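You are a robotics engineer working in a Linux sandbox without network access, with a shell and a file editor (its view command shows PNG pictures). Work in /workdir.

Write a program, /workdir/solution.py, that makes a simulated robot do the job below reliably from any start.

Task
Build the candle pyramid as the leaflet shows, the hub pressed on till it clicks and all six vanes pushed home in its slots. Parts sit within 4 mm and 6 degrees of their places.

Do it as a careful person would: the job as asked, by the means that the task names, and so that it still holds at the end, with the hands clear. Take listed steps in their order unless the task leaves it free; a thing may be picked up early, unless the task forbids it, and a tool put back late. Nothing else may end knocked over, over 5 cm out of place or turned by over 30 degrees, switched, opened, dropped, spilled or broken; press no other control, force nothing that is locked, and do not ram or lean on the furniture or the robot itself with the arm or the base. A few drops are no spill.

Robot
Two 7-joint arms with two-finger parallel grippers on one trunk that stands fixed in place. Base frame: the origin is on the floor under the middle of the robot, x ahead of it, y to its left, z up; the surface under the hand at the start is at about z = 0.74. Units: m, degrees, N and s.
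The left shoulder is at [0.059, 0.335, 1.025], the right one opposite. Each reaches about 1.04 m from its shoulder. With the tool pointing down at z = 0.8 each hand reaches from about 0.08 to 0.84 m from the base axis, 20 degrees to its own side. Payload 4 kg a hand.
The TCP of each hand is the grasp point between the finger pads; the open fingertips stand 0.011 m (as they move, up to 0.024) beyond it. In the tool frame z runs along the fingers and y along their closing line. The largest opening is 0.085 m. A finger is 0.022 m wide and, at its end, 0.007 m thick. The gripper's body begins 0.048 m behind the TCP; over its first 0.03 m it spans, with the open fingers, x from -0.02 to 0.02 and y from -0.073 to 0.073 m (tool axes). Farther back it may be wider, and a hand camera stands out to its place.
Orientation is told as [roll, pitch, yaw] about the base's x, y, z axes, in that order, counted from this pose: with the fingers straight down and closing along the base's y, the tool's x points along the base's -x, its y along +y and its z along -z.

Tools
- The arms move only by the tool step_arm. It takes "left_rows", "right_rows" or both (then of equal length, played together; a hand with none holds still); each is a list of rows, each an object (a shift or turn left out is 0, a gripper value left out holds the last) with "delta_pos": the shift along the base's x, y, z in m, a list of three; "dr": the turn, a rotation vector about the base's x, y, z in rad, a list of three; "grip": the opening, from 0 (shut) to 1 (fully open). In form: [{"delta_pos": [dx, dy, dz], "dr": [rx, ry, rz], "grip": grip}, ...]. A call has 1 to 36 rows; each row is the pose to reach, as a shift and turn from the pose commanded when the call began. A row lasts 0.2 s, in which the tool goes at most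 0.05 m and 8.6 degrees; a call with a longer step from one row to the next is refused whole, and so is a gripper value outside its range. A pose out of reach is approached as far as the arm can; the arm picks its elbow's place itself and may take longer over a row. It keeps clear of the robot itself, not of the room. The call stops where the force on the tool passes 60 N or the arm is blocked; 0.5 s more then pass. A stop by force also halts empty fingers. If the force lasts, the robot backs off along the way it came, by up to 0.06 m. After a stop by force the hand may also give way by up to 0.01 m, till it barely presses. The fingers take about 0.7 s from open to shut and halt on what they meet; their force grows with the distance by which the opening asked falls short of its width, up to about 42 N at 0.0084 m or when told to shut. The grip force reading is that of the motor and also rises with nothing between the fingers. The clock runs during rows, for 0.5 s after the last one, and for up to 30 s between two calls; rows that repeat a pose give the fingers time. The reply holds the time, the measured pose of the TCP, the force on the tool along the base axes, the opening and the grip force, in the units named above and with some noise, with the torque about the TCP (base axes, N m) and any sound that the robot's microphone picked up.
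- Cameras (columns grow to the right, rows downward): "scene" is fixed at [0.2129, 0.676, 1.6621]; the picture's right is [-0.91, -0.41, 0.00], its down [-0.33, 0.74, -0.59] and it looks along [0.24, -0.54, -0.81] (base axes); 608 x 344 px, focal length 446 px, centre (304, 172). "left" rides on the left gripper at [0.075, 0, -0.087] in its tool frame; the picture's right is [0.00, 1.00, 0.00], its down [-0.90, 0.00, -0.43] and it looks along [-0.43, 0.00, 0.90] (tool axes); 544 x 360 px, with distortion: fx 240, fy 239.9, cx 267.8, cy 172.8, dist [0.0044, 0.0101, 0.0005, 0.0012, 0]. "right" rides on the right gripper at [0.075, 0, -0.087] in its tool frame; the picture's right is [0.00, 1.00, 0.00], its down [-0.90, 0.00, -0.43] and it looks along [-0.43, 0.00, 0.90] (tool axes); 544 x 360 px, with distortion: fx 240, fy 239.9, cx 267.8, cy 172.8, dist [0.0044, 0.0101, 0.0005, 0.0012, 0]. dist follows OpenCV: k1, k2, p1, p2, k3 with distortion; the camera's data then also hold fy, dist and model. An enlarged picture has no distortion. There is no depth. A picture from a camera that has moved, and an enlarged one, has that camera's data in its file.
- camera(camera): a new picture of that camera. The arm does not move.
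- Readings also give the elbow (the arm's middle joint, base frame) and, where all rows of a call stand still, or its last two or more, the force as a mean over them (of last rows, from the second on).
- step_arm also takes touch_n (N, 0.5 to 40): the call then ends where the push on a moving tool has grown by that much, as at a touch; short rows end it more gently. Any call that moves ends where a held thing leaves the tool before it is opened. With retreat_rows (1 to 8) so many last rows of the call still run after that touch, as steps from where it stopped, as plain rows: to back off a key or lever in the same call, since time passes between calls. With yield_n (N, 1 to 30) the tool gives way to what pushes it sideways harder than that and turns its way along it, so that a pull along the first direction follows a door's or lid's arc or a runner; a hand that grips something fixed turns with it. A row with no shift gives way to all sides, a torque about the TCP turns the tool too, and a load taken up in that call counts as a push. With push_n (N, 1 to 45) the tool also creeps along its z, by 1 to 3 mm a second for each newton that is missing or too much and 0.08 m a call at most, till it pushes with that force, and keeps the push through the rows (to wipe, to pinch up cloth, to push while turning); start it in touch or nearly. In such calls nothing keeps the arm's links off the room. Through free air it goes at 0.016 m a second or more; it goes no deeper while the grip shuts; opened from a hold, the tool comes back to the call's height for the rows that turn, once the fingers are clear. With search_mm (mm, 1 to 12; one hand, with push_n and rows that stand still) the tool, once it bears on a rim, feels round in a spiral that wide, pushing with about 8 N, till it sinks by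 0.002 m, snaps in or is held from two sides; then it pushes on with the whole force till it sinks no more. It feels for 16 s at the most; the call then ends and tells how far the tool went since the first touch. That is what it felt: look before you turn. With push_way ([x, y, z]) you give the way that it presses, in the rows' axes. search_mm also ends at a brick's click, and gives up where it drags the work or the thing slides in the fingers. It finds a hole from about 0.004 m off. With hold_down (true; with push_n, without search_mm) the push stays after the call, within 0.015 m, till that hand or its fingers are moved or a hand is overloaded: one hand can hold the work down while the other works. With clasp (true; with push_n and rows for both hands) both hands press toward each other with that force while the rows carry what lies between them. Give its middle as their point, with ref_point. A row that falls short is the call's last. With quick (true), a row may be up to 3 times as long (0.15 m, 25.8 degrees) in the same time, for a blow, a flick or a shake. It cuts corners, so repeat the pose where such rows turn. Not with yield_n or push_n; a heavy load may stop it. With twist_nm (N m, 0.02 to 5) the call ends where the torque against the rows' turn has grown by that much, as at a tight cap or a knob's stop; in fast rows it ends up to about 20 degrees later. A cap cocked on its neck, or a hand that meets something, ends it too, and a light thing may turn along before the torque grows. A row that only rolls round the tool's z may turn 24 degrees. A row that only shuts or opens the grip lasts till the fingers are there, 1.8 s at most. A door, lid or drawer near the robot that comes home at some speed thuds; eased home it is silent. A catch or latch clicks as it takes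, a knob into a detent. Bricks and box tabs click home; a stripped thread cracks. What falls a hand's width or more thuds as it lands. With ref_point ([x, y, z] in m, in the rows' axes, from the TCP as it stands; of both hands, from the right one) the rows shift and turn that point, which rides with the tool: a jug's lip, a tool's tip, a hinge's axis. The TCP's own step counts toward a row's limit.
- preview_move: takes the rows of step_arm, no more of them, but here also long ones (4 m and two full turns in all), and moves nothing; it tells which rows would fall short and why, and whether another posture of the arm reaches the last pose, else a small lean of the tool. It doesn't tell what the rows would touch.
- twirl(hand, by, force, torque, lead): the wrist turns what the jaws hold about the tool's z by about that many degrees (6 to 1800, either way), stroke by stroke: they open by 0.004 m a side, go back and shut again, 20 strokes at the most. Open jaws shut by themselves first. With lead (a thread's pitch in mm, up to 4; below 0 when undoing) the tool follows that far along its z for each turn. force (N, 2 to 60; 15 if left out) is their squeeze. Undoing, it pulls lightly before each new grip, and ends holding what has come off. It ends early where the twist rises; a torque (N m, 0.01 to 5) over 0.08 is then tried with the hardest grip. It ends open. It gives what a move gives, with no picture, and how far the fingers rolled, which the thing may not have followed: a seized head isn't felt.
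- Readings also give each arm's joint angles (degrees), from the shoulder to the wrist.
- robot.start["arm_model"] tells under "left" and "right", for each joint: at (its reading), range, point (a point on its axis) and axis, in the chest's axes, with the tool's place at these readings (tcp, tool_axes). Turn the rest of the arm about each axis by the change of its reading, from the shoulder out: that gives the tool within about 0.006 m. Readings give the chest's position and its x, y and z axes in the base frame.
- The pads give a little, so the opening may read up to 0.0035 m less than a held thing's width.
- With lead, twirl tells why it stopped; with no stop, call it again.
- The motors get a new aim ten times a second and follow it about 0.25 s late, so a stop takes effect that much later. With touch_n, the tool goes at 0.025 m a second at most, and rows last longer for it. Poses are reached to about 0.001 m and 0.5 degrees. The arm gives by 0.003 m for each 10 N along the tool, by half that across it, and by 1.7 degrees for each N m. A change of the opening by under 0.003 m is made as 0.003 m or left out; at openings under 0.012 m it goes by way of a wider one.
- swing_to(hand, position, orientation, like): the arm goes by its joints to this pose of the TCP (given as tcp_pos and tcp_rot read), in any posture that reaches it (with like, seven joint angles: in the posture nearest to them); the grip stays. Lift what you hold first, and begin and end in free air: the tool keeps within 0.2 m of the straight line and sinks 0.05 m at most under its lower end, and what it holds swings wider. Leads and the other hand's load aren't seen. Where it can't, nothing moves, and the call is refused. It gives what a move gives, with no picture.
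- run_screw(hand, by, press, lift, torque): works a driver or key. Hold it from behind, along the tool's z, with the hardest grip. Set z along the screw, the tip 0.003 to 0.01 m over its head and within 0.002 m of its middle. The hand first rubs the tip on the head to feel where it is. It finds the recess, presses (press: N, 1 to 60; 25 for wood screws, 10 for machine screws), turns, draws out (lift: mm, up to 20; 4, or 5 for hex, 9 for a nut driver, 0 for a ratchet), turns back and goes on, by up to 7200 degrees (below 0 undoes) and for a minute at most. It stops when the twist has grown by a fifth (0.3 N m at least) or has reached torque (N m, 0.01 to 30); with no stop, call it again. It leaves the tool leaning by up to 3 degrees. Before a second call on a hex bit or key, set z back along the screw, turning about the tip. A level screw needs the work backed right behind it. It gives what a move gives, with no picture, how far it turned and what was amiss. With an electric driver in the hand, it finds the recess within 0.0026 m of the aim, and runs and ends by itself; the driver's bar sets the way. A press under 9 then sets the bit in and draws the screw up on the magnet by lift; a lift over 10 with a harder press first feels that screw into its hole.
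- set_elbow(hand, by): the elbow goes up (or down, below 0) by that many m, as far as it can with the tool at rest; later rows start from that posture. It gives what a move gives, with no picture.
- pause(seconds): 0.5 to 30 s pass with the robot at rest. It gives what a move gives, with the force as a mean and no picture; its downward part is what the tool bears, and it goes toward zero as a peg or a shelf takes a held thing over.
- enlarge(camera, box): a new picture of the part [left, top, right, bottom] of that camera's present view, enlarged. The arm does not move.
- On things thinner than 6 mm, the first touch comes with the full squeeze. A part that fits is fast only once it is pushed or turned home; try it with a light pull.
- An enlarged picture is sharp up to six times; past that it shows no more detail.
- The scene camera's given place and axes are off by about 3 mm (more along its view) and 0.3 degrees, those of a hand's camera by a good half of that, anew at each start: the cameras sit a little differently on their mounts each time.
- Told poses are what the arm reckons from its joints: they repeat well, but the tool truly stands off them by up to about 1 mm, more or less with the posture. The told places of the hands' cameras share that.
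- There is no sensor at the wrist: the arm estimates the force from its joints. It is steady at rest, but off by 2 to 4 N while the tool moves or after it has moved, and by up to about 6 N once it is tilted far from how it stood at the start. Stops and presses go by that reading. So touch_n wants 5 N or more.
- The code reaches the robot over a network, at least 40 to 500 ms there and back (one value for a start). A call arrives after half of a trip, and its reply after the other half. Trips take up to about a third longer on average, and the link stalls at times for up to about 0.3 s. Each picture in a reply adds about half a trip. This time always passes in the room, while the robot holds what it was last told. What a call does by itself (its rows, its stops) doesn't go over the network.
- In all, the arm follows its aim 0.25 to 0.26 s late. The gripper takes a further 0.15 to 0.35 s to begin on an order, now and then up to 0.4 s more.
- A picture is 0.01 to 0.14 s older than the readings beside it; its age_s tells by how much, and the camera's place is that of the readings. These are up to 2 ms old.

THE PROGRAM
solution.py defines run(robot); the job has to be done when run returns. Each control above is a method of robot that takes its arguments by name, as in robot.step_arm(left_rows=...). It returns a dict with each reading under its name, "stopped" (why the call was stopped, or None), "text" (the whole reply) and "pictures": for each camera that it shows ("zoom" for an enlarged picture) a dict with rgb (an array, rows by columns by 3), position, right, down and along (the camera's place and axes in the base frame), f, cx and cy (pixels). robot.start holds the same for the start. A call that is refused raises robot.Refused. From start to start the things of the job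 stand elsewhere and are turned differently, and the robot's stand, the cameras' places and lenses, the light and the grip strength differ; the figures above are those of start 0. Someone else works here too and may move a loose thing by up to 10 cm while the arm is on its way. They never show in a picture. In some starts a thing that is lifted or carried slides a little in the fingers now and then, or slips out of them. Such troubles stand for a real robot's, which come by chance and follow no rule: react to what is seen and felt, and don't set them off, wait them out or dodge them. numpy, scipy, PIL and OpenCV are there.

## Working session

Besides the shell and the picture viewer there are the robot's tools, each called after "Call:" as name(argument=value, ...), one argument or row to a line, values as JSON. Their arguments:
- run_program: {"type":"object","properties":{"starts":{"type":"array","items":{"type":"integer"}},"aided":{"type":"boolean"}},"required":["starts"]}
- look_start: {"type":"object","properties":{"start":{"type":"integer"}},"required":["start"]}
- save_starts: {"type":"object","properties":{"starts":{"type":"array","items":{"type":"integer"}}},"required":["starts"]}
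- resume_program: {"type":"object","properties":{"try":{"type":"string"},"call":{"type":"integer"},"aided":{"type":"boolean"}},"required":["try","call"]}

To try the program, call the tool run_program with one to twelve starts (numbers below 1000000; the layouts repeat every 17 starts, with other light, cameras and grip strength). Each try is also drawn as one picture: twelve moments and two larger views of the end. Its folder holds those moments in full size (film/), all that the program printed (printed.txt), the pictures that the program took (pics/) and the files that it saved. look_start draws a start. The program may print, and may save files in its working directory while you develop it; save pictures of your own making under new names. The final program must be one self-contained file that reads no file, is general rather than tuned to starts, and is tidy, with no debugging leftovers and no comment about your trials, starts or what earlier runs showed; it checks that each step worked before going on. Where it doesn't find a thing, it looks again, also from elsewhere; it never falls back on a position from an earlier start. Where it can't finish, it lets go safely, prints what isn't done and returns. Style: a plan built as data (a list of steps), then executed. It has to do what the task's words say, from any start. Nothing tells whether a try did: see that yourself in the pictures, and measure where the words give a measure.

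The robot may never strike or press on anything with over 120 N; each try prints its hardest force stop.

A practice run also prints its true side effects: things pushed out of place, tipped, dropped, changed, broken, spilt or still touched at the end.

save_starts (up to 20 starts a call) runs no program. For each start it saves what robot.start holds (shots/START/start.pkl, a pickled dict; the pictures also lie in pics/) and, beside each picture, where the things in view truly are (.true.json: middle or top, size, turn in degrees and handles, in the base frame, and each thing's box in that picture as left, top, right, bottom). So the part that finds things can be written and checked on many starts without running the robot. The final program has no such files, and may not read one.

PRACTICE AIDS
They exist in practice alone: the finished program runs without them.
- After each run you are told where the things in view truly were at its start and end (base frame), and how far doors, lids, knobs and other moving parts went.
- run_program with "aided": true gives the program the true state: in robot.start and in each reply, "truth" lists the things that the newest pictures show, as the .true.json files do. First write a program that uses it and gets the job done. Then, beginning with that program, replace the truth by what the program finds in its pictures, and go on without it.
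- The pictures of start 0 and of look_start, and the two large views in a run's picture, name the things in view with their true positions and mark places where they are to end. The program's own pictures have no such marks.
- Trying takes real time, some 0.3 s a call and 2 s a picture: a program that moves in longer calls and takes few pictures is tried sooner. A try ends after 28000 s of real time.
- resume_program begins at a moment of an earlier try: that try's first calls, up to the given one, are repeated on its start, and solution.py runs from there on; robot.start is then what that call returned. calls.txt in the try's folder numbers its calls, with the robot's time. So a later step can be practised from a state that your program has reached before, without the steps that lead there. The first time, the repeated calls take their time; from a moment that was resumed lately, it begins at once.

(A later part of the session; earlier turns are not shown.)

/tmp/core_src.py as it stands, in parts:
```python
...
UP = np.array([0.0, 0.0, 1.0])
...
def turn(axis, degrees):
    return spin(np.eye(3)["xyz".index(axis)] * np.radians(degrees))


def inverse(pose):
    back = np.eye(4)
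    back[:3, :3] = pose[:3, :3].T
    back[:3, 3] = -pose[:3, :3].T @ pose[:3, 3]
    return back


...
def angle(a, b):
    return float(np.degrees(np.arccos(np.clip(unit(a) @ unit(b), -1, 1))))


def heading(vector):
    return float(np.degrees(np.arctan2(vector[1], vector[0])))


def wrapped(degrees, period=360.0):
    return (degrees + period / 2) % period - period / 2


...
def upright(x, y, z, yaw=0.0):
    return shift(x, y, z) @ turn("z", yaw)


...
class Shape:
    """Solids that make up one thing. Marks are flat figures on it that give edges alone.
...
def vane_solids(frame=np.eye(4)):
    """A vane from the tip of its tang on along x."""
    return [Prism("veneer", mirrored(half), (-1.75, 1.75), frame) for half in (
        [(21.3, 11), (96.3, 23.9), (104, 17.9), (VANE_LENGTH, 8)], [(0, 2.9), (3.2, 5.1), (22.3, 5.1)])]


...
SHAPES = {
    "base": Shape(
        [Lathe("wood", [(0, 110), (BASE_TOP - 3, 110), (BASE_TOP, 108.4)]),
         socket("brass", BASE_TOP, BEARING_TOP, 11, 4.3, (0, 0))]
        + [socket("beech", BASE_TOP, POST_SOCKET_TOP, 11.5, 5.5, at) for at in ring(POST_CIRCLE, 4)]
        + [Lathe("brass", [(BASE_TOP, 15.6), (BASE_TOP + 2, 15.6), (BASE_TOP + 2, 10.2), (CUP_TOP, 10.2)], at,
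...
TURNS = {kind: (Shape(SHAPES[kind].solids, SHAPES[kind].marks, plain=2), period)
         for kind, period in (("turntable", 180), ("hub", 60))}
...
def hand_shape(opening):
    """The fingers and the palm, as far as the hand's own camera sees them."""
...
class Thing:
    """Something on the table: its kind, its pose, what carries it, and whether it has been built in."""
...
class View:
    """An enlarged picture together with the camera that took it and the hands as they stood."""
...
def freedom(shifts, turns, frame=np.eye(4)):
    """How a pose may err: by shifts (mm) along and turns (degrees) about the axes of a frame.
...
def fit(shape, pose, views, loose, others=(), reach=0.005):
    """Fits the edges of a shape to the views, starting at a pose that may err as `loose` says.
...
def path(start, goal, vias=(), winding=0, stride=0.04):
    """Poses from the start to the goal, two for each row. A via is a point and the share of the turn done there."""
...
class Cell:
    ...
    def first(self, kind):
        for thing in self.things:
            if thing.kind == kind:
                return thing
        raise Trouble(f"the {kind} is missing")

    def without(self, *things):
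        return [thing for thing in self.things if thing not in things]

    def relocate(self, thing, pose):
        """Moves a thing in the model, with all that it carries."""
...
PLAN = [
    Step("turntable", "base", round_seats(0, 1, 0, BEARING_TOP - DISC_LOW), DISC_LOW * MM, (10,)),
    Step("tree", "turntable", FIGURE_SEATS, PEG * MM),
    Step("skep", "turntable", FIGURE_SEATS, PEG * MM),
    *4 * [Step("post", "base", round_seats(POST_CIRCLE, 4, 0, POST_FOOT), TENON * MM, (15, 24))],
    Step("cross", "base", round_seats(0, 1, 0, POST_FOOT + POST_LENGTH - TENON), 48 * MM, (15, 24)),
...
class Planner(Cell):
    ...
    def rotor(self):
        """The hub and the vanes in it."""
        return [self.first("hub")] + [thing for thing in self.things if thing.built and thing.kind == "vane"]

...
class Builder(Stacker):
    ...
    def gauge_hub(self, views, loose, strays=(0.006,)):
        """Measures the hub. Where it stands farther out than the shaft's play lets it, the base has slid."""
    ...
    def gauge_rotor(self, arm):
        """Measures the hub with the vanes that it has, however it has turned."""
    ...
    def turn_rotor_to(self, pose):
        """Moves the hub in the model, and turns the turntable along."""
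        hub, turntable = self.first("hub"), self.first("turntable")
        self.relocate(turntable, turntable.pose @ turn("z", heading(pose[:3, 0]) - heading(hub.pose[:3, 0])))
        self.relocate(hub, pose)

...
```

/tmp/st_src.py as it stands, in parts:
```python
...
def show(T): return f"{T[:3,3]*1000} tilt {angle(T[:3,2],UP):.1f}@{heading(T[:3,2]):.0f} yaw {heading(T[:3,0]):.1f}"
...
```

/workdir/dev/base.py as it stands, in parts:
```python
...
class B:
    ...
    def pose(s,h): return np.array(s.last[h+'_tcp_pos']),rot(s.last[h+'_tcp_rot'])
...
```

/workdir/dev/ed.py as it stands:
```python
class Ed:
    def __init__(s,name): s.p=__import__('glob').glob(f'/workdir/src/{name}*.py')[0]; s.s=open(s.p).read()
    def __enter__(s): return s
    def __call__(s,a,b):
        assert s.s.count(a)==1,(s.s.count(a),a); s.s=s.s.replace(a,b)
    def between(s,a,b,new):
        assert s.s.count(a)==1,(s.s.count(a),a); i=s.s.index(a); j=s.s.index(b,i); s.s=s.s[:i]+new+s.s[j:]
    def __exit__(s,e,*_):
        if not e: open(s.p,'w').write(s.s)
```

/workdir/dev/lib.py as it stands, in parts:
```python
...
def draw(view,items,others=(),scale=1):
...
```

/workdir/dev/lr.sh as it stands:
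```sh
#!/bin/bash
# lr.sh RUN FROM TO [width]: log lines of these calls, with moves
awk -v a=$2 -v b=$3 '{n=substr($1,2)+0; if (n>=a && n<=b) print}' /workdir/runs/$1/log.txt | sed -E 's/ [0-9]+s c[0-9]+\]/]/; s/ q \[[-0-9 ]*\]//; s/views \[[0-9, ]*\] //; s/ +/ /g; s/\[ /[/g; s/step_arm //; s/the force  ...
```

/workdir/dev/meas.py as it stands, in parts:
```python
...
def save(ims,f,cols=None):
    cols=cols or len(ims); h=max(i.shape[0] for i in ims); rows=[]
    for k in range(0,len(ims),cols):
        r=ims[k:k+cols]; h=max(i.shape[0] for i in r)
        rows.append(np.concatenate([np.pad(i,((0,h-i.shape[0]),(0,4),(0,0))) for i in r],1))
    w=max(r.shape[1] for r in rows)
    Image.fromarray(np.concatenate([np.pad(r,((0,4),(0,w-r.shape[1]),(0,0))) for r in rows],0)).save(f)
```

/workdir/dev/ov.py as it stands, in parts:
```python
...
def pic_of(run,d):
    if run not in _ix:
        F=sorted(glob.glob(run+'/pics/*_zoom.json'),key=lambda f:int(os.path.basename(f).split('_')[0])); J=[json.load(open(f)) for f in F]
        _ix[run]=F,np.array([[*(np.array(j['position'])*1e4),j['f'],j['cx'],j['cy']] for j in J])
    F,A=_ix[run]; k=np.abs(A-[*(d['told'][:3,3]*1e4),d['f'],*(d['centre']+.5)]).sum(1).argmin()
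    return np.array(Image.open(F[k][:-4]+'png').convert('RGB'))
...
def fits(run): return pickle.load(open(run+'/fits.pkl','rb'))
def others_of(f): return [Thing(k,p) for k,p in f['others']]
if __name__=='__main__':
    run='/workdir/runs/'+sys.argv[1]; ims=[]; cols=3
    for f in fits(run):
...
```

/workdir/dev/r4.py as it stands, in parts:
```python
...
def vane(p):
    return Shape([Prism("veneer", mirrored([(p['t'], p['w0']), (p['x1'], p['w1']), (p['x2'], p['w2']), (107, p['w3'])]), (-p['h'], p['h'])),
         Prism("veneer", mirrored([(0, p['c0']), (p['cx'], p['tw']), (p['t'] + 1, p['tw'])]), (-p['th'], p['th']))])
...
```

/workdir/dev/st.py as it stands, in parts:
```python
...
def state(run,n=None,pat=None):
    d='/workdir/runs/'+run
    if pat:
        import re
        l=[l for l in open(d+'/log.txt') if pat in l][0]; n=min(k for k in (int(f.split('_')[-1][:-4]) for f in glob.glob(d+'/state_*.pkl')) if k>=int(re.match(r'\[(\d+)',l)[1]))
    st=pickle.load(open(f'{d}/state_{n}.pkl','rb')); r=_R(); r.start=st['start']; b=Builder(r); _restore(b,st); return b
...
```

View /workdir/pics/m.png

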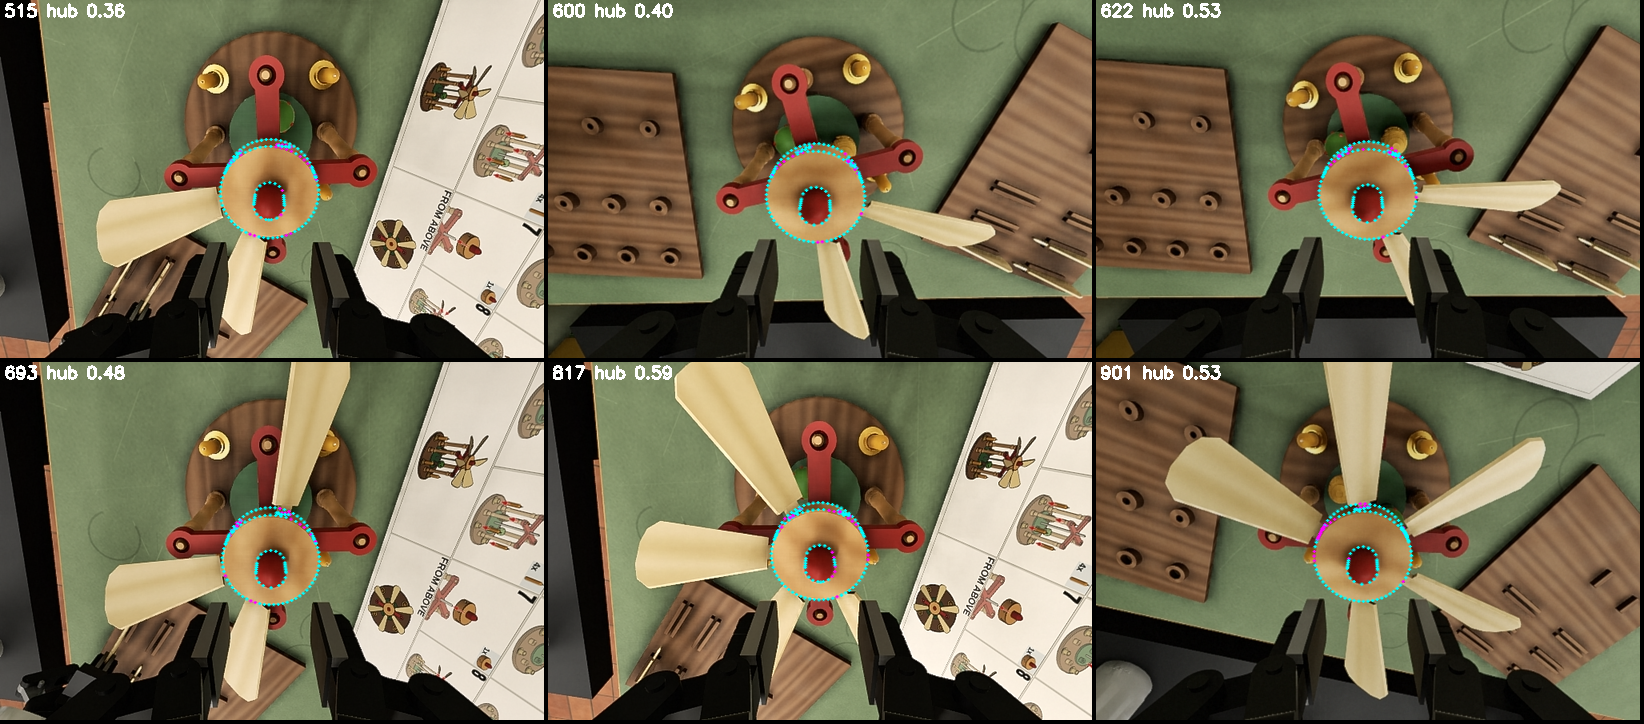

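```bash
cd /workdir && sed -n 1,224p src/s3_fit.py
```

```text
# ---------------------------------------------------------------- measuring by edges

MOUNTING = [1.5, 1.5, 2.5], [0.2, 0.2, 0.2]
POSTURE_ERROR = 0.5 * MM


class Thing:
    """Something on the table: its kind, its pose, what carries it, and whether it has been built in."""

    def __init__(self, kind, pose, shape=None, host=None):
        self.kind, self.pose, self.shape, self.host = kind, pose, shape or SHAPES[kind], host
        self.built, self.sure, self.origin = False, True, None

    def middle(self):
        return carry(self.pose, self.shape.middle)

    def corners(self):
        return carry(self.pose, self.shape.corners)


def camera_pose(picture):
    axes = np.column_stack([picture[name] for name in ("right", "down", "along")])
    return moved(np.eye(4), picture["position"], Rotation.from_matrix(axes).as_rotvec())


def hidden(points, eye, things):
    """Which of the points lie behind one of the things."""
    behind, sight = np.zeros(len(points), bool), unit(points - eye)
    for thing in things:
        offset = thing.middle() - eye
        near = ~behind & (offset @ offset - (sight @ offset) ** 2 < thing.shape.reach ** 2)
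        if near.any():
            back, skin = inverse(thing.pose), 4e-4 * (thing.kind == "hand")
            behind[near] = thing.shape.hides(carry(back, points[near] - sight[near] * 0.002), carry(back, eye), skin)
    return behind


class View:
    """An enlarged picture together with the camera that took it and the hands as they stood."""

    def __init__(self, picture, side, correction, hands):
        self.told = camera_pose(picture)
        self.camera = self.told @ correction
        self.f, self.centre = picture["f"], np.array([picture["cx"], picture["cy"]]) - 0.5
        self.rgb = np.asarray(picture["rgb"], np.uint8)
        self.size = np.array(self.rgb.shape[1::-1])
        self.side, self.hands = side, hands

    def project(self, points):
        """The pixels and the depths of points of the base frame."""
        local = (points - self.camera[:3, 3]) @ self.camera[:3, :3]
        depth = np.maximum(local[..., 2], 1e-3)
        return self.centre + self.f * local[..., :2] / depth[..., None], depth

    def on_level(self, pixels, z):
        """Where the rays of the pixels meet a level."""
        rays = np.c_[(pixels - self.centre) / self.f, np.ones(len(pixels))] @ self.camera[:3, :3].T
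        return self.camera[:3, 3] + rays * ((z - self.camera[2, 3]) / np.minimum(rays[:, 2:], -1e-3))

    def contains(self, pixels, border):
        return np.all((pixels >= border) & (pixels <= self.size - 1 - border), axis=-1)


def sample(image, pixels):
    flat = pixels.reshape(-1, pixels.shape[-2], 2).astype(np.float32)
    values = cv2.remap(image, flat, None, cv2.INTER_LINEAR, borderMode=cv2.BORDER_REPLICATE)
    return values.reshape(pixels.shape[:-1] + image.shape[2:])


class Scan:
    """The edge strengths that a view shows across the edges of a shape, within some reach of them."""

    STEPS = 16

    def __init__(self, view, shape, pose, others, reach):
        eye = carry(inverse(pose), view.camera[:3, 3])
        pixel = length(eye - shape.middle) / view.f
        local, tangents = shape.edges(eye, max(5 * pixel, shape.reach / 45))
        points, tangents = carry(pose, local), tangents @ pose[:3, :3].T
        pixels, depth = view.project(points)
        along = view.project(points + 1e-4 * tangents)[0] - pixels
        keep = view.contains(pixels, 3) & (np.linalg.norm(along, axis=1) * depth / view.f > 2e-5)
        keep[keep] = ~hidden(points[keep], view.camera[:3, 3], [*view.hands, *others])
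        self.points, self.pixels, depth, along = points[keep], pixels[keep], depth[keep], unit(along[keep])
        self.across = along[:, ::-1] * [-1, 1]
        flat = (self.pixels - view.centre) / view.f
        self.normals = np.c_[self.across, -np.sum(self.across * flat, axis=1)] @ view.camera[:3, :3].T
        stride = np.maximum(reach / self.STEPS * view.f / depth, 0.4)
        self.step = stride * depth / view.f
        self.strength = np.zeros((len(depth), 2 * self.STEPS + 1), np.float32)
        if len(depth):
            blur = max(0.8, 0.6 * float(np.median(stride)))
            image = cv2.GaussianBlur(np.log(view.rgb.astype(np.float32) + 25), (0, 0), blur)
            offsets = np.arange(-self.STEPS, self.STEPS + 1) * stride[:, None]
            line = self.pixels[:, None] + offsets[..., None] * self.across[:, None]
            half = (blur * self.across)[:, None]
            change = sum(sample(image, line + k * along[:, None] + half) - sample(image, line + k * along[:, None] - half)
                         for k in (-2, 0, 2)) / 3
            grey = change.mean(axis=2, keepdims=True)
            self.strength = np.sqrt(grey[..., 0] ** 2 + 4 * np.mean((change - grey) ** 2, axis=2))
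            self.strength *= view.contains(line, 1)

    def peaks(self):
        """For each step of each line the offset of the edge that is there, and its worth from 0 to 1."""
        before, here, after = self.strength[:, :-2], self.strength[:, 1:-1], self.strength[:, 2:]
        fine = 0.5 * (before - after) / np.minimum(before - 2 * here + after, -1e-9)
        offsets = (np.arange(1 - self.STEPS, self.STEPS) + np.clip(fine, -0.5, 0.5)) * self.step[:, None]
        worth = np.maximum(here - 0.025, 0)
        return offsets, np.where((here >= before) & (here > after), worth / (worth + 0.08), 0)


class Match:
    """The result of a fit: the pose, the share of its edges that were seen, and how sure it is."""

    def __init__(self, pose, quality, count, covariance):
        self.pose, self.quality, self.count, self.covariance = pose, quality, count, covariance


def freedom(shifts, turns, frame=np.eye(4)):
    """How a pose may err: by shifts (mm) along and turns (degrees) about the axes of a frame.

    The columns are the twists about the base's origin for one standard deviation of each.
    """
    axes, origin = frame[:3, :3], frame[:3, 3]
    sliding = np.r_[axes * np.array(shifts) * MM, np.zeros((3, 3))]
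    turning = np.r_[np.cross(origin, axes.T).T, axes] * np.radians(turns)
    return np.c_[sliding, turning]


def twisted(pose, twist, centre):
    """The pose after a twist about the base's origin, carried out about a point near the thing."""
    return shift(*(centre + twist[:3] + np.cross(twist[3:], centre))) @ spin(twist[3:]) @ shift(*-centre) @ pose


def best_guess(scans, slopes, rng):
    """The errors, in standard deviations, that put the most edges of a model on edges of the pictures."""
    offsets, worth = (np.concatenate(part) for part in zip(*(scan.peaks() for scan in scans)))
    step = np.concatenate([scan.step for scan in scans])
    chosen = rng.permutation(len(step))[:260]
    offsets, worth, step, slopes = offsets[chosen], worth[chosen], step[chosen], slopes[chosen]
    grid = np.arange(-4 * Scan.STEPS, 4 * Scan.STEPS + 1) / 2
    apart = (grid[None, :, None] - (offsets / step[:, None])[:, None]).astype(np.float32) ** 2
    rows, tries = np.arange(len(step)), rng.normal(size=(900, slopes.shape[1])) * 1.3
    for width in (2.5, 1.8, 1.3, 1.0, 0.7):
        table = np.max(worth[:, None].astype(np.float32) * np.exp(-apart / (2 * width ** 2)), axis=2)
        index = np.clip(np.rint(2 * (tries @ slopes.T) / step + 4 * Scan.STEPS), 0, len(grid) - 1).astype(int)
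        score = table[rows, index].mean(axis=1) - 0.002 * np.sum(tries ** 2, axis=1)
        elite = tries[np.argsort(-score)[:40]]
        spread = elite[rng.integers(40, size=600)] - elite[rng.integers(40, size=600)]
        tries = np.r_[elite, elite[rng.integers(12, size=600)] + 0.5 * spread]
    return elite[0]


def edge_equations(scans, slopes, error, width):
    """The distance from each model edge to its likeliest picture edge, with a weight."""
    offsets, worth = (np.concatenate(part) for part in zip(*(scan.peaks() for scan in scans)))
    step = np.concatenate([scan.step for scan in scans])
    width = np.maximum(width, 1.5 * step)
    misses = offsets - (slopes @ error)[:, None]
    likely = worth / (1 + (misses / width[:, None]) ** 2) ** 2
    rows, best = np.arange(len(step)), likely.argmax(axis=1)
    return misses[rows, best], likely[rows, best], width


def fit(shape, pose, views, loose, others=(), reach=0.005):
    """Fits the edges of a shape to the views, starting at a pose that may err as `loose` says.

    Among several views each may be off a little by itself, as the arm's posture makes it.
    """
    count, start, centre = loose.shape[1], pose, carry(pose, shape.middle)
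    own = np.split(np.eye(3 * len(views)) * POSTURE_ERROR * (len(views) > 1), len(views))
    total, rng = np.zeros(count + 3 * len(views)), np.random.default_rng(0)
    for stage, span in enumerate([reach] * (reach > 0.0035) + [min(reach, 0.003), 0.0012]):
        scans = [Scan(view, shape, moved(pose, off @ total[count:]), others, span) for view, off in zip(views, own)]
        slopes = np.concatenate([np.c_[np.c_[scan.normals, np.cross(scan.points, scan.normals)] @ loose, scan.normals @ off]
                                 for scan, off in zip(scans, own)])
        if len(slopes) < 15:
            return Match(start, 0.0, len(slopes), loose @ loose.T)
        error = np.zeros_like(total)
        if stage == 0:
            error[:count] = best_guess(scans, slopes[:, :count], rng)
        for width in span * np.array([0.25, 0.25, 0.18, 0.18, 0.14, 0.14]):
            misses, weights, widths = edge_equations(scans, slopes, error, width)
            trust = weights / widths ** 2 * min(1.0, 60 / len(slopes))
            information = slopes.T @ (slopes * trust[:, None]) + np.eye(len(total))
            error += np.linalg.solve(information, slopes.T @ (trust * misses) - (total + error))
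        total += error
        pose = twisted(start, loose @ total[:count], centre)
    covariance = loose @ np.linalg.inv(information)[:count, :count] @ loose.T
    return Match(pose, float(np.mean(np.minimum(weights / 0.5, 1))), len(slopes), covariance)


def mounting_errors(base, views):
    """The base's pose and each camera's error on its mount, from views of the base per hand."""
    errors = {side: np.eye(4) for side in views}
    for reach in (0.007, 0.003):
        information, pull = np.eye(6 + 6 * len(views)), np.zeros(6 + 6 * len(views))
        standing = freedom([5, 5, 1], [0.1, 0.1, 2], base)
        for k, side in enumerate(views):
            own = slice(6 + 6 * k, 12 + 6 * k)
            so_far = np.concatenate(between(np.eye(4), errors[side]))
            pull[own] = -so_far / np.diag(freedom(*MOUNTING))
            for view in views[side]:
                view.camera = view.told @ errors[side]
                match = fit(SHAPES["base"], base, [view], freedom([2.5] * 3, [0.6, 0.6, 1], base), reach=reach)
                if match.quality > 0.3:
                    by, rotation = between(base, match.pose)
                    slopes = np.zeros((6, len(pull)))
                    slopes[:, :6] = standing
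                    slopes[:, own] = -freedom(*MOUNTING, view.camera)
                    posture = freedom([0.3] * 3, [0.03] * 3, view.camera)
                    trust = slopes.T @ np.linalg.inv(match.covariance + posture @ posture.T)
                    information += trust @ slopes
                    pull += trust @ np.r_[by - np.cross(rotation, base[:3, 3]), rotation]
        solution = np.linalg.solve(information, pull).reshape(-1, 6)
        base = twisted(base, standing @ solution[0], base[:3, 3])
        for side, error in zip(views, solution[1:]):
            errors[side] = errors[side] @ moved(np.eye(4), *np.split(freedom(*MOUNTING) @ error, 2))
    for side in views:
        for view in views[side]:
            view.camera = view.told @ errors[side]
    return base, errors
```

```bash
cd /workdir && sed -n 60,130p dev/wrap.py; grep -n "def evidence" -A42 src/s4_search.py
```

```text
                arms=[dict(held=ix(a.held), grip=a.grip, width=a.width, camera_error=a.camera_error) for a in b.arms], reading={k: v for k, v in _S['last'].items() if k not in ('pictures', 'truth')})
def _restore(b, st):
    b.room = Room.__new__(Room); b.room.__dict__ = st.get('room') or dict(gains=st['gains'], corner=np.array([.24, -.675])); b.room.overhang = .06; b.things = [Thing(t['kind'], t['pose']) for t in st['things']]
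    for t, d in zip(b.things, st['things']): t.host, t.built, t.sure = None if d['host'] is None else b.things[d['host']], d['built'], d['sure']
    for a, d in zip(b.arms, st['arms']):
        a.held, a.grip, a.width, a.camera_error = None if d['held'] is None else b.things[d['held']], d['grip'], d['width'], d['camera_error']; a.read(st['reading'])
    b.surveyed = True; b.overviews = 1
_carry_out = Builder.carry_out
def _logged_step(self, step):
    pickle.dump(_state(self), open(f"state_{_S['calls']}.pkl", 'wb')); note('===== STEP', step.kind)
    if step.kind == STOP_AT or (STOP_AT == 'next' and len(self.to_do()) < _S.setdefault('stage', len(self.to_do()))): raise SystemExit
    return _carry_out(self, step)
Builder.carry_out = _logged_step
class _Proxy:
    def __init__(s, robot, start): s._r, s.start = robot, start
    def __getattr__(s, n): return getattr(s._r, n)
_run = run
def run(robot):
    global PLAN
    _S['start'] = _S['last'] = robot.start
    if RESUME:
        st = min((pickle.load(open(f, 'rb')) for f in RESUME.split(',')), key=lambda st: abs(st['reading']['time'] - robot.start['time'])); _S['start'] = st['start']; _S['calls'] = st['call']; _S['last'] = st['reading']
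        robot = _Proxy(robot, st['start']); Cell.survey = lambda self: _restore(self, st)
    try: _run(robot)
    except SystemExit: pass
    except Exception: note(traceback.format_exc()); print(traceback.format_exc().splitlines()[-1][-150:])
    finally: pickle.dump(_S['fits'], open('fits.pkl', 'wb')); note('END')
def _wrapmany(name):
    f = getattr(Builder, name)
    def g(self, *a, **k):
        _S['many'] = []
        try: return f(self, *a, **k)
        finally:
            many, _S['many'] = _S['many'], None
            if name == 'gauge_rotor' and many: many = many[1:] or many
            if many:
                x, m = max(many, key=lambda p: p[1].quality); _keep(f'{name}[{len(many)}]', _kind(x[0]) if _kind(x[0]) != '?' else 'hub', many[0][0][1], m, x[2], x[4])
    setattr(Builder, name, g)
for _n in ('find_in_hand', 'gauge_rotor'): _wrapmany(_n)
_grasp = Builder.grasp
def _logged_grasp(self, arm, part, grasp):
    note('GRASP', arm.side, part.kind, show(part.pose), 'lean %.0f' % angle((part.pose @ grasp.pose)[:3, 2], -UP), 'vs axis %.0f' % angle(grasp.pose[:3, 2], -UP), 'cost %.1f room %.0f' % (grasp.cost, grasp.room * 1000)); return _grasp(self, arm, part, grasp)
Builder.grasp = _logged_grasp
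_recover = Builder.recover
def _logged_recover(self, let_down):
    pickle.dump(_state(self), open(f"state_{_S['calls']}.pkl", 'wb')); note('RECOVER', let_down); return _recover(self, let_down)
Builder.recover = _logged_recover
72:def evidence(view, room, colours, things):
73-    """Per colour a map from -1 (something else) over 0 (hidden, or a known thing) to 1, framed by zeros."""
74-    rgb = np.ascontiguousarray(cv2.GaussianBlur(view.rgb, (0, 0), 0.7).transpose(2, 0, 1))
75-    logs, clipped = np.log(rgb * np.float32(room.gains[view.side])[:, None, None] + 10), rgb >= 248
76-    telling = 1 - clipped.mean(axis=0, dtype=np.float32)
77-
78-    def likelihood(colour):
79-        """A channel at its limit may truly be brighter, and is taken to be as bright as suits the colour."""
80-        hue, chroma, _ = COLOURS[colour][0]
81-        tint = np.float32([[[np.sin(np.radians(hue))]], [[0]], [[-np.cos(np.radians(hue))]]]) * chroma
82-        red, green, blue = np.where(clipped, (logs - tint).max(axis=0) + tint, logs)
83-        features = np.degrees(np.arctan2(red - green, green - blue)), np.hypot(red - green, green - blue), green
84-        return sum(-0.5 * ((feature - mean) / spread) ** 2 - float(np.log(spread)) * telling
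85-                   for feature, mean, spread in zip(features, *COLOURS[colour]))
86-
87-    ground = {name: likelihood(name) for name in ("table", "wood")}
88-    seen, maps = ~covered(view, things), []
89-    for colour in colours:
90-        rival = np.max([value for name, value in ground.items() if name != colour], axis=0).clip(-4.0)
91-        maps.append(np.pad(np.clip((likelihood(colour) - rival) / 2, -1, 1) * seen, 1))
92-    return np.maximum(maps, np.max(maps, axis=0).clip(None, 0)).astype(np.float32)
93-
94-
95-class Pattern:
96-    """The coloured surface of one or more shapes, as a few weighted points."""
97-
98-    def __init__(self, members, rng):
99-        found = [(shape.surface(min(0.008, shape.reach / 14)), pose) for shape, pose in members]
100-        points = np.concatenate([carry(pose, part[0]) for part, pose in found])
101-        normals = np.concatenate([part[1] @ pose[:3, :3].T for part, pose in found])
102-        colours = np.concatenate([part[2] for part, _ in found])
103-        self.colours = [name for name in COLOURS if np.sum(colours == name) > 12]
104-        groups = [rng.permutation(np.flatnonzero(colours == name))[:200 // len(self.colours)] for name in self.colours]
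105-        chosen = np.concatenate(groups)
106-        self.points, self.normals = points[chosen].astype(np.float32), normals[chosen].astype(np.float32)
107-        self.colour = np.repeat(np.arange(len(groups)), [len(group) for group in groups])
108-
109-    def scores(self, poses, views, maps, every=1):
110-        """For each pose how much of the views bears it out, above all in its weakest colour."""
111-        points, normals, colour = self.points[::every], self.normals[::every], self.colour[::every]
112-        weights, total = np.eye(len(self.colours), dtype=np.float32)[colour], 0.0
113-        for view, table in zip(views, maps):
114-            seen = (inverse(view.camera) @ poses).astype(np.float32)
```

```bash
cd /workdir && cat > dev/gr2.py <<'EOF'
"""gr2.py RUN_startN [CALL..]: replay gauge_rotor offline"""
import ov
from st import *
def replay(run,f,verbose=False):
    d='/workdir/runs/'+run
    n=max(k for k in (int(x.split('_')[-1][:-4]) for x in glob.glob(d+'/state_*.pkl')) if k<=f['call'])
    b=state(run,n); d0=f['views'][0]; T=d0['told']
    v=View(dict(rgb=ov.pic_of(d,d0),position=T[:3,3],right=T[:3,0],down=T[:3,1],along=T[:3,2],f=d0['f'],cx=d0['centre'][0]+.5,cy=d0['centre'][1]+.5),d0['side'],np.eye(4),[Thing('hand',p,hand_shape(o)) for p,o in d0['hands']]); v.camera=d0['camera']; v.n=d0['n']
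    return b,v
if __name__=='__main__':
    run=sys.argv[1]
    for f in ov.fits('/workdir/runs/'+run):
        if str(f['call']) in sys.argv[2:]:
            b,v=replay(run,f); hub,*vanes=b.rotor()
            b.relocate(hub, upright(*hub.pose[:3, 3], heading(hub.pose[:3, 0])))
            for t in vanes: print(show(inverse(hub.pose)@t.pose))
            blades=[solid for vane in vanes for solid in vane_solids(inverse(hub.pose) @ vane.pose)]
            b.gauge_hub([v], freedom([2, 2, 0.5], [0.5, 0.5, 1], hub.pose), (0.006, 0.014, 0.022))
            shape=Shape(blades); loose=freedom([0.5] * 3, [0.5, 0.5, 2.5], hub.pose); ims=[]
            for yaw in [-66,-60,-54,-12,-6,0,6,12,54,60,66]:
                m=fit(shape, hub.pose @ turn("z", yaw), [v], loose, b.without(*vanes), 0.007)
                print(yaw,'%.2f'%m.quality,m.count,'%.1f'%wrapped(heading(m.pose[:3,0])-heading(hub.pose[:3,0])))
                if yaw in (0,60): ims.append(ov.draw(v,[(shape,m.pose)],b.without(*vanes)))
            save(ims,'/workdir/pics/m.png',2)
EOF
cd dev && python3 gr2.py 040_start71 515
```

```text
[-6.5  11.26 12.3 ] tilt 45.0@30 yaw 120.0
[-13.    0.   12.3] tilt 45.0@90 yaw 180.0Traceback (most recent call last):
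  File "/workdir/dev/gr2.py", line 18, in <module>
    b.gauge_hub([v], freedom([2, 2, 0.5], [0.5, 0.5, 1], hub.pose), (0.006, 0.014, 0.022))
    ~~~~~~~~~~~^^^^^^^^^^^^^^^^^^^^^^^^^^^^^^^^^^^^^^^^^^^^^^^^^^^^^^^^^^^^^^^^^^^^^^^^^^^
  File "/tmp/st_src.py", line 2117, in gauge_hub
    if not self.measure(hub, views, loose, 0.007, shifted_about(before, *strays)):
           ~~~~~~~~~~~~^^^^^^^^^^^^^^^^^^^^^^^^^^^^^^^^^^^^^^^^^^^^^^^^^^^^^^^^^^
  File "/tmp/st_src.py", line 1369, in measure
    best = fit(thing.shape, thing.pose, views, loose, others, reach)
  File "/tmp/st_src.py", line 2492, in g
    elif name == 'fit': _keep(name, _kind(a[0]), a[1], m, a[2], a[4] if len(a) > 4 else ())
                        ~~~~~^^^^^^^^^^^^^^^^^^^^^^^^^^^^^^^^^^^^^^^^^^^^^^^^^^^^^^^^^^^^^^
  File "/tmp/st_src.py", line 2482, in _keep
    views=[dict(n=v.n, side=v.side, camera=v.camera, told=v.told, f=v.f, centre=v.centre, hands=[(h.pose, h.opening) for h in v.hands]) for v in views]))
                                                                                                          ^^^^^^^^^
AttributeError: 'Thing' object has no attribute 'opening'
```

View /workdir/pics/m.png

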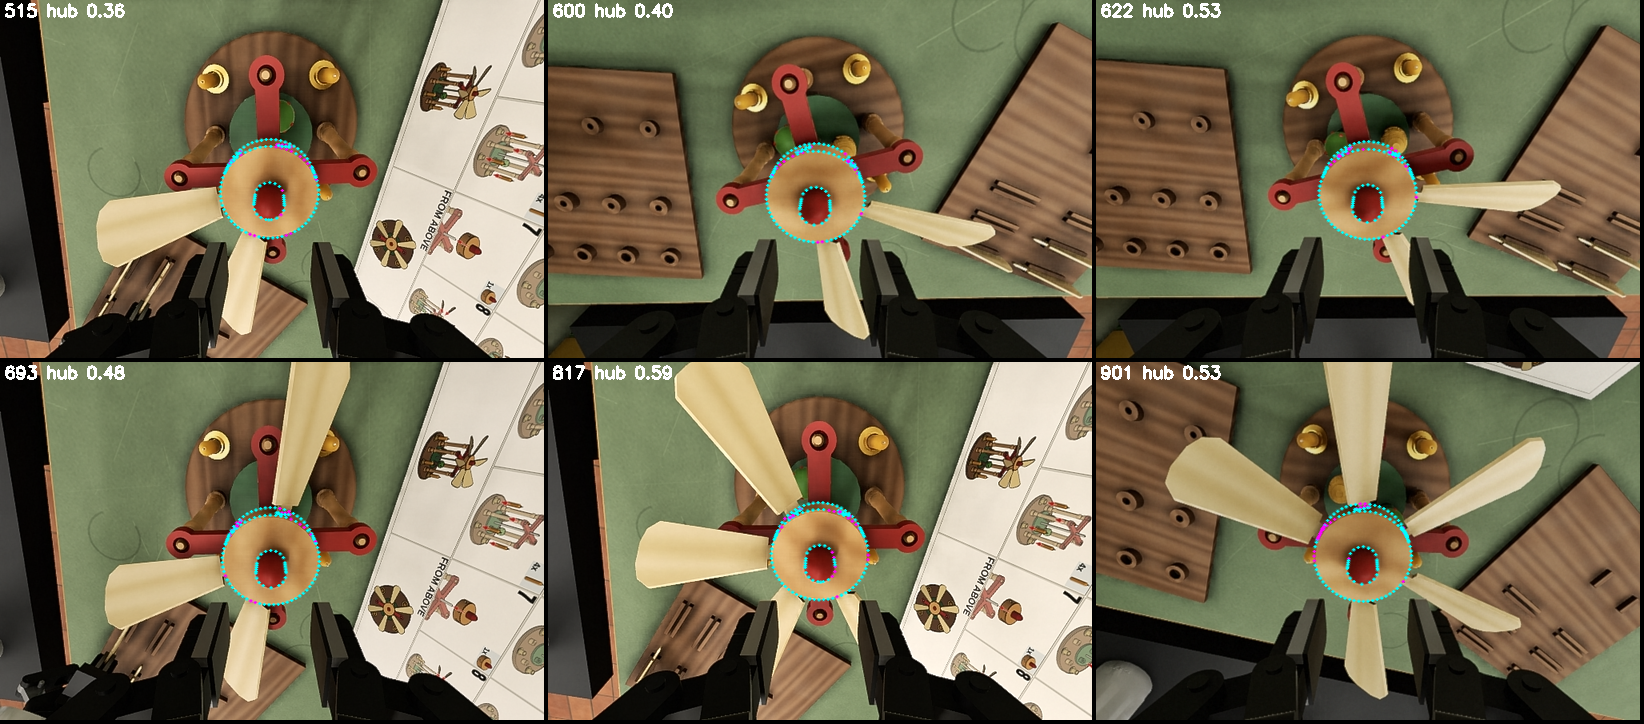

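```bash
cd /workdir/dev && sed -i 's/^def replay(run,f,verbose=False):/import st\nst._keep=lambda *a,**k:None\ndef replay(run,f,verbose=False):/' gr2.py && python3 gr2.py 040_start71 515 && python3 -c "
import cv2; im=cv2.imread('/workdir/pics/m.png'); print(im.shape)"
```

```text
[-6.5  11.26 12.3 ] tilt 45.0@30 yaw 120.0
[-13.    0.   12.3] tilt 45.0@90 yaw 180.0
-66 0.10 188 -60.9
-60 0.22 188 -58.7
-54 0.18 188 -57.6
-12 0.03 128 -13.2
-6 0.27 143 -1.9
0 0.29 141 1.3
6 0.18 142 2.0
12 0.11 144 11.2
54 0.36 86 58.0
60 0.35 88 58.0
66 0.14 133 70.0
(362, 1096, 3)
```

View /workdir/pics/m.png

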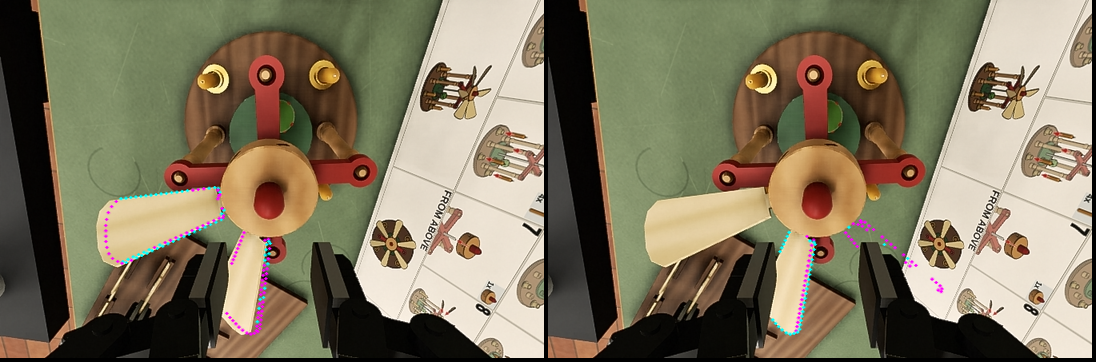

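```bash
cd /workdir && cat > dev/vr.py <<'EOF'
"""vr.py RUN..: last measured pose of each vane relative to its seat (tilt about y, z)"""
import sys,glob,re
for run in sys.argv[1:]:
    for d in sorted(glob.glob(f'/workdir/runs/{run}_start*')):
        out=[];cur=[]
        for l in open(d+'/log.txt'):
            if 'vane rel' in l:
                n=[float(x) for x in re.findall(r'-?\d+\.?\d*(?:e-?\d+)?',l.split('vane rel')[1])]; cur.append(n)
            if ('===== STEP' in l or 'END' in l or 'audit' in l) and cur: out.append(cur); cur=[]
        print(d.split('/')[-1][4:],' | '.join('%.1f r%.0f,%.0f,%.0f'%(c[-1][0],*c[-1][3:6]) for c in out))
EOF
python3 dev/vr.py 034 040; dev/lr.sh 040_start71 470 498 150 | grep  "press\|right\|vane rel" | tail -32
```

```text
start52 0.2 r1,-0,0 | 1.0 r-0,-0,0 | -0.3 r1,-0,0 | 0.2 r1,-0,0 | -0.1 r0,-0,0 | -0.3 r1,-0,0
start53 -0.1 r1,-0,0 | -0.1 r0,-0,0 | 0.4 r-0,0,-0 | 0.7 r0,0,-0 | -0.0 r1,-0,0 | -0.1 r0,-0,0
start54 -0.3 r1,-1,1 | 1.7 r1,0,-0 | -0.3 r1,-0,0 | 0.9 r1,-1,1 | -0.1 r1,-1,1 | 0.4 r0,-2,2
start55 -0.1 r1,-1,1 | -0.1 r1,-0,0 | 0.5 r0,-1,1 | -0.1 r1,-1,1 | -0.0 r1,-1,1 | -0.2 r1,0,-0
start56 0.1 r0,-0,0 | 0.2 r0,-0,0 | -0.1 r0,-0,0 | 0.1 r0,-0,0 | 0.7 r0,0,-0 | -0.0 r0,-0,0
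start57 -0.1 r0,-1,1 | 0.4 r0,-0,0 | -0.3 r0,0,-0 | -0.0 r1,-1,1 | 0.2 r1,-1,1 | 0.0 r1,-0,0
start58 -0.3 r0,-0,0 | -0.4 r0,0,-0 | 0.4 r0,-0,0 | -0.0 r0,-0,0 | -0.3 r0,0,-0 | -0.4 r0,-0,0
start59 -0.3 r0,-0,0 | -0.2 r1,0,-0 | -0.2 r0,-0,0 | -0.8 r0,-0,0 | -1.0 r0,-1,1 | -1.1 r1,-0,0
start68 0.1 r0,-0,0 | -0.1 r1,-1,1 | 0.3 r0,0,-0 | 0.1 r0,-1,1 | 0.2 r0,-0,0 | -0.1 r0,0,-0
start69 -0.2 r-0,-0,0 | -0.2 r0,-1,1 | 0.2 r1,-1,1 | 0.2 r0,-1,1 | 0.5 r1,-1,1
start70 -0.0 r0,-0,0 | 0.3 r0,-0,0 | 0.2 r0,-0,0 | -0.2 r0,-0,0 | -0.1 r0,-0,0 | 0.3 r0,-0,0
start71 0.2 r-1,-1,1 | 0.2 r-0,-4,4 | 2.4 r-0,0,-0 | -0.1 r1,-0,0 | -0.0 r1,-1,1 | 0.4 r0,0,-0
start72 0.2 r1,-1,1 | -0.1 r0,-0,0 | 0.7 r0,-0,0 | 0.3 r0,-1,1 | 0.0 r1,-0,0 | -0.7 r4,-1,1
start73 -1.1 r1,-0,0 | -0.4 r1,-0,0 | -0.3 r1,-0,0 | -0.2 r1,-0,0 | 0.1 r1,-0,0 | -0.2 r0,-1,1
start74 0.1 r1,-1,1 | -0.0 r1,-1,1 | -0.2 r-0,0,-0 | -0.1 r0,-0,0 | -0.1 r1,-1,1 | -0.1 r1,-1,1
start75 -0.4 r1,-1,1 | 0.1 r0,0,-0 | -0.2 r1,-1,1 | -0.6 r1,-1,1 | -0.1 r1,-1,1 | 0.2 r0,-1,1
[478] press 22.7 mm 0.0 N side 0.0 hub [-0.7 -0.4 -0. ] down 13
[479] . right 2 [0.3793 -0.0705 0.9854] [-45.5 -0.2 -158.3] F [1.4 -0.3 -1.2] w 0.0 
[479] press 20.4 mm 0.1 N side 0.9 hub [-0.4 -0.3 -0. ] down 12
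[480] . right 2 [0.3823 -0.0687 0.9853] [-45.5 -0.2 -158.3] F [1.4 0.1 -1.0] w 0.0 
[480] press 16.9 mm -0.1 N side 0.5 hub [-0.4 -0.3 -0. ] down 12
[481] . right 2 [0.3847 -0.0672 0.9854] [-45.5 -0.2 -158.2] F [-1.2 -0.2 -1.3] w 0.0 
[481] press 15.2 mm 2.3 N side 1.3 hub [0.5 0.3 -0. ] down 12
[482] . right 2 [0.3859 -0.0663 0.9854] [-45.5 -0.4 -158.1] F [-3.5 -1.8 -0.9] w 0.0 
[482] press 15.2 mm 5.1 N side 1.1 hub [1.6 1.4 -0. ] down 12
[483] . right 2 [0.3856 -0.0652 0.9837] [-45.4 -0.3 -158.0] F [-7.3 -3.7 -1.3] w 0.0 
[483] press 14.4 mm 9.3 N side 1.9 hub [1.2 1.3 -0. ] down 11
[484] . right 2 [0.386 -0.065 0.9841] [-45.4 -0.5 -158.0] F [-11.4 -6.2 -0.8] w 0.0 
[484] press 14.2 mm 14.1 N side 1.9 hub [1.5 1.3 -0. ] down 11
[485] . right 2 [0.3858 -0.0644 0.9849] [-45.4 -0.9 -157.6] F [-15.6 -7.7 0.5] w 0.0 
[485] press 14.1 mm 18.6 N side 1.4 hub [1.2 1.6 -0. ] down 9
[486] . right 2 [0.3867 -0.0654 0.9845] [-45.8 -0.4 -158.3] F [-20.9 -10.0 -0.6] w 0.0 
[486] press 14.1 mm 24.2 N side 3.1 hub [1.7 1.5 -0. ] down 10
[487] . right 2 [0.3862 -0.0642 0.9837] [-45.4 -0.6 -157.7] F [-24.3 -12.0 -0.3] w 0.0 
[487] press 14.0 mm 28.2 N side 3.1 hub [1.8 1.5 -0. ] down 10
[488] . right 2 [0.3847 -0.0649 0.9843] [-45.7 -0.6 -157.5] F [-24.8 -12.8 -0.3] w 0.0 
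[488] press 13.8 mm 29.0 N side 3.0 hub [0.2 0.4 -0. ] down 8
[489] . right 2 [0.3839 -0.0669 0.985] [-45.5 -0.9 -158.0] F [-24.3 -11.9 0.9] w 0.0 
[489] press 13.9 mm 28.3 N side 2.1 hub [-1. -0.7 -0. ] down 7
[490] . right 2 [0.3837 -0.0668 0.9849] [-45.7 -0.9 -157.7] F [-24.4 -12.7 1.0] w 0.0 
[490] press 13.9 mm 28.7 N side 1.7 hub [-1.4 -0.2 -0. ] down 7
[491] . right 2 [0.3835 -0.0666 0.9844] [-45.4 -0.3 -158.0] F [-24.5 -12.3 0.8] w 0.0 
[491] press 14.0 mm 28.6 N side 2.1 hub [-1.3 -0.4 -0. ] down 7
[492] . left 2 [0.4953 0.0036 0.9961] [0.8 -1.0 -68.5] F [0.5 -0.5 -0.6] w 0.0176 stopped in row 2 (right hand): the arm was blocked; the commanded po
[492] . right 2 [0.3829 -0.0666 0.9852] [-45.7 -0.5 -157.8] F [-0.6 0.5 -2.2] w 0.0 stopped in row 2 (right hand): the arm was blocked; the commanded 
[493] . right 5 [0.3845 -0.0664 0.9854] [-45.7 -0.6 -157.8] F [-0.5 0.3 -2.4] w 0.0 
[496] . right 3 [0.3666 -0.0753 0.9875] [-45.7 -0.5 -157.9] F [1.4 1.2 -1.9] w 0.0 
[498] vane rel [0.24 -1.17 -0.56] [-0.23 -4.4 4.25] 0.67 yaw 86.6
```

```bash
cd /workdir/dev && cat > gr3.py <<'EOF'
"""gr3.py RUN_startN: each vane's pitch in the gauge_rotor pictures"""
from gr2 import *
run=sys.argv[1]
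for f in ov.fits('/workdir/runs/'+run):
    if f.get('name',f.get('tag','')).startswith('gauge_rotor') if 'name' in f or 'tag' in f else str(f['call']) in sys.argv[2:]:
        b,v=replay(run,f); hub=b.first('hub'); out=[]
        hub.pose=upright(*f['pose'][:3,3],heading(f['pose'][:3,0]))
        for k in range(6):
            seat=hub.pose@PLAN[-1].seats[k]; best=None
            for pitch in (0,-3,-6,3):
                p=seat@turn('x',-45)@turn('y',pitch)@turn('x',45)
                m=fit(SHAPES['vane'],p,[v],freedom([.5,.3,.3],[1,2,2],seat),[hub],0.005)
                if not best or m.quality>best.quality: best=m
            if best.quality>0.4: out.append('%d: q%.2f up%.1f side%.1f'%(k,best.quality,90-angle(best.pose[:3,0],UP),wrapped(heading(best.pose[:3,0])-heading(seat[:3,0]))))
        print(f['call'],' | '.join(out))
EOF
python3 gr3.py 040_start71 515 600 622 693 817 901 1000 1010; grep -n "vane" /workdir/runs/040_start71/printed.txt | tail -12 | cut -c1-200
```

```text
358 
431 3: q0.76 up0.7 side-0.0
515 1: q0.64 up5.2 side1.7 | 2: q0.61 up0.3 side0.1
600 2: q0.76 up2.4 side-1.2 | 3: q0.66 up1.0 side0.3
622 2: q0.74 up3.3 side0.1 | 3: q0.65 up0.8 side0.3
693 0: q0.68 up-4.2 side0.0 | 2: q0.70 up0.9 side-0.1 | 3: q0.61 up0.8 side0.2
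817 0: q0.85 up2.5 side-0.6 | 1: q0.81 up0.9 side0.1 | 2: q0.61 up2.4 side-0.8 | 3: q0.85 up5.9 side1.2
901 0: q0.70 up-0.7 side-0.0 | 1: q0.80 up0.9 side-0.4 | 3: q0.86 up1.3 side-0.1 | 4: q0.57 up1.6 side0.0 | 5: q0.73 up0.8 side0.3
1000 0: q0.60 up1.8 side0.3 | 1: q0.74 up0.2 side-0.3 | 2: q0.65 up-0.3 side0.1 | 3: q0.72 up0.5 side-0.2 | 4: q0.93 up0.5 side0.0 | 5: q0.69 up1.1 side0.2
1010 0: q0.69 up2.0 side0.4 | 1: q0.70 up0.6 side-0.4 | 2: q0.70 up0.2 side-0.1 | 3: q0.75 up0.6 side-0.3 | 4: q0.88 up0.2 side-0.1 | 5: q0.90 up0.8 side-0.0
1:Not done: a vane's last millimetres
```

```bash
cd /workdir/dev && cat > /tmp/e1.py <<'EOF'
import sys; sys.path.insert(0,'/workdir/dev')
from ed import Ed
with Ed('s8') as r:
    r('''        blades = [solid for vane in vanes for solid in vane_solids(inverse(hub.pose) @ vane.pose)]
''','')
    r('''        shape, telling, reach = (Shape(blades), vanes, 0.007) if vanes else (TURNS["hub"][0], [hub], 0.003)
        loose, span = freedom([0.5] * 3, [0.5, 0.5, 2.5], hub.pose), 180 if 0 < len(vanes) < 6 else 30
        fits = {yaw: fit(shape, hub.pose @ turn("z", yaw), views, loose, self.without(*telling), reach) for yaw in range(-span, span, 6)}
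        yaw = max(fits, key=lambda yaw: max(fits[yaw].quality - 0.25, 0.01) * fits[yaw].count * (1 - min(abs(yaw), 60) / 400))
        self.turn_rotor_to(fits[yaw].pose)
''','''        if vanes:
            self.turn_rotor_to(hub.pose @ turn("z", self.turn_of_blades(views)))
        else:
            loose = freedom([0.5] * 3, [0.5, 0.5, 2.5], hub.pose)
            fits = [fit(TURNS["hub"][0], hub.pose @ turn("z", yaw), views, loose, self.without(hub), 0.003) for yaw in range(-30, 30, 6)]
            self.turn_rotor_to(max(fits, key=lambda match: max(match.quality - 0.25, 0.01) * match.count).pose)

    def turn_of_blades(self, views):
        """Looks for a vane all round the hub, and returns the turn that lays those of the model on those that are seen."""
        hub, *vanes = self.rotor()
        first, yaws = heading(vanes[0].pose[:3, 0]), np.arange(-180, 180, 6)
        poses = [hub.pose @ turn("z", yaw) @ inverse(hub.pose) @ vanes[0].pose for yaw in yaws]
        fits = [fit(vanes[0].shape, pose, views, freedom([0.7] * 3, [1, 2.2, 2.2], pose), self.without(*vanes), 0.007) for pose in poses]
        worth = np.array([(match.quality - 0.25) * match.count for match in fits])
        errors = np.array([wrapped(heading(match.pose[:3, 0]) - first - yaw) for match, yaw in zip(fits, yaws)])
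        slots = (np.arange(len(yaws))[:, None] + [round((heading(vane.pose[:3, 0]) - first) / 6) for vane in vanes]) % len(yaws)
        best = np.argmax(worth[slots].sum(axis=1) - np.minimum(abs(yaws), 60) / 12)
        return yaws[best] + np.average(errors[slots[best]], weights=worth[slots[best]].clip(0.01))
''')
EOF
python3 /tmp/e1.py; grep -n "vane_solids" ../src/*.py; sed -n 1,12p ../src/s3_fit.py >/dev/null
cat > gr4.py <<'EOF'
"""gr4.py RUN..: replay all gauge_rotor calls; prints the turn found (new) and the logged one"""
from gr2 import *
import re
for run in sys.argv[1:]:
  for d in sorted(glob.glob(f'/workdir/runs/{run}_start*')):
    r=d.split('/')[-1]; L={int(m[1]):l for l in open(d+'/log.txt') if (m:=re.match(r'\[(\d+) .*gauge_rotor\[60\]',l))}; out=[]
    for f in ov.fits(d):
        if f['call'] in L and f['kind']=='hub' and len(f['views'])==1:
            L.pop(f['call']); b,v=replay(r,f); hub=b.first('hub'); y0=heading(hub.pose[:3,0]); b.look=lambda *a:v
            try: b.gauge_rotor(b.arms[0])
            except Trouble as e: out.append('T'); continue
            out.append('%.1f/%.1f'%(wrapped(heading(hub.pose[:3,0])-y0),wrapped(heading(f['pose'][:3,0])-y0)))
    print(r,*out,flush=True)
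EOF
(python3 gr4.py 040 > /tmp/a.txt 2>&1 &  python3 gr4.py 034 > /tmp/b.txt 2>&1; wait); cat /tmp/a.txt /tmp/b.txt | cut -c1-200
```

```text
../src/s2_shapes.py:18:def vane_solids(frame=np.eye(4)):
../src/s2_shapes.py:65:    "vane": Shape(vane_solids()),
040_start68 -0.8/-0.7 -0.2/-0.3 0.5/0.6 0.4/0.4 0.2/0.4
040_start69 0.3/0.4 0.3/0.3 -0.2/-0.1 -0.1/-0.0 0.3/0.4
040_start70 0.2/0.3 0.6/0.7 0.5/0.4 0.4/0.4 1.3/121.4
040_start71 0.8/0.8 -0.4/58.1 -61.9/-61.4 -1.5/-1.7 -0.2/-0.2 0.1/0.1 -0.0/120.1
040_start72 0.7/0.8 0.3/0.2 0.3/0.1 -0.3/-0.2 0.1/0.1
040_start73 0.3/0.3 -0.1/-0.1 -0.4/-0.5 -0.3/-0.2 0.1/0.0
040_start74 0.2/0.1 0.0/0.1 0.1/0.4 0.1/0.3 -0.5/0.1
040_start75 -0.1/0.1 0.6/0.6 3.1/3.1 3.6/3.9 0.0/0.2
034_start52 0.3/0.2 1.1/1.0 0.2/0.3 0.3/0.4 0.1/0.2
034_start53 1.0/1.0 0.6/0.6 -0.3/-0.5 -0.3/-0.4 0.2/120.4
034_start54 -0.2/-0.1 -1.5/-1.5 0.4/0.7 0.1/0.2 0.4/0.7 0.2/0.3
034_start55 0.3/0.4 0.7/0.8 0.3/0.4 0.1/0.1 0.1/0.1
034_start56 0.4/0.5 0.0/0.1 1.6/1.4 -0.3/-0.3 0.4/0.5
034_start57 1.5/1.6 5.2/5.3 0.3/0.5 -0.1/60.4 -0.3/-0.2
034_start58 0.6/0.7 0.5/0.6 0.3/0.3 0.6/0.5 0.2/0.5
034_start59 2.5/2.6 0.2/0.2 1.2/1.4 -0.5/-0.3 0.1/0.1
```

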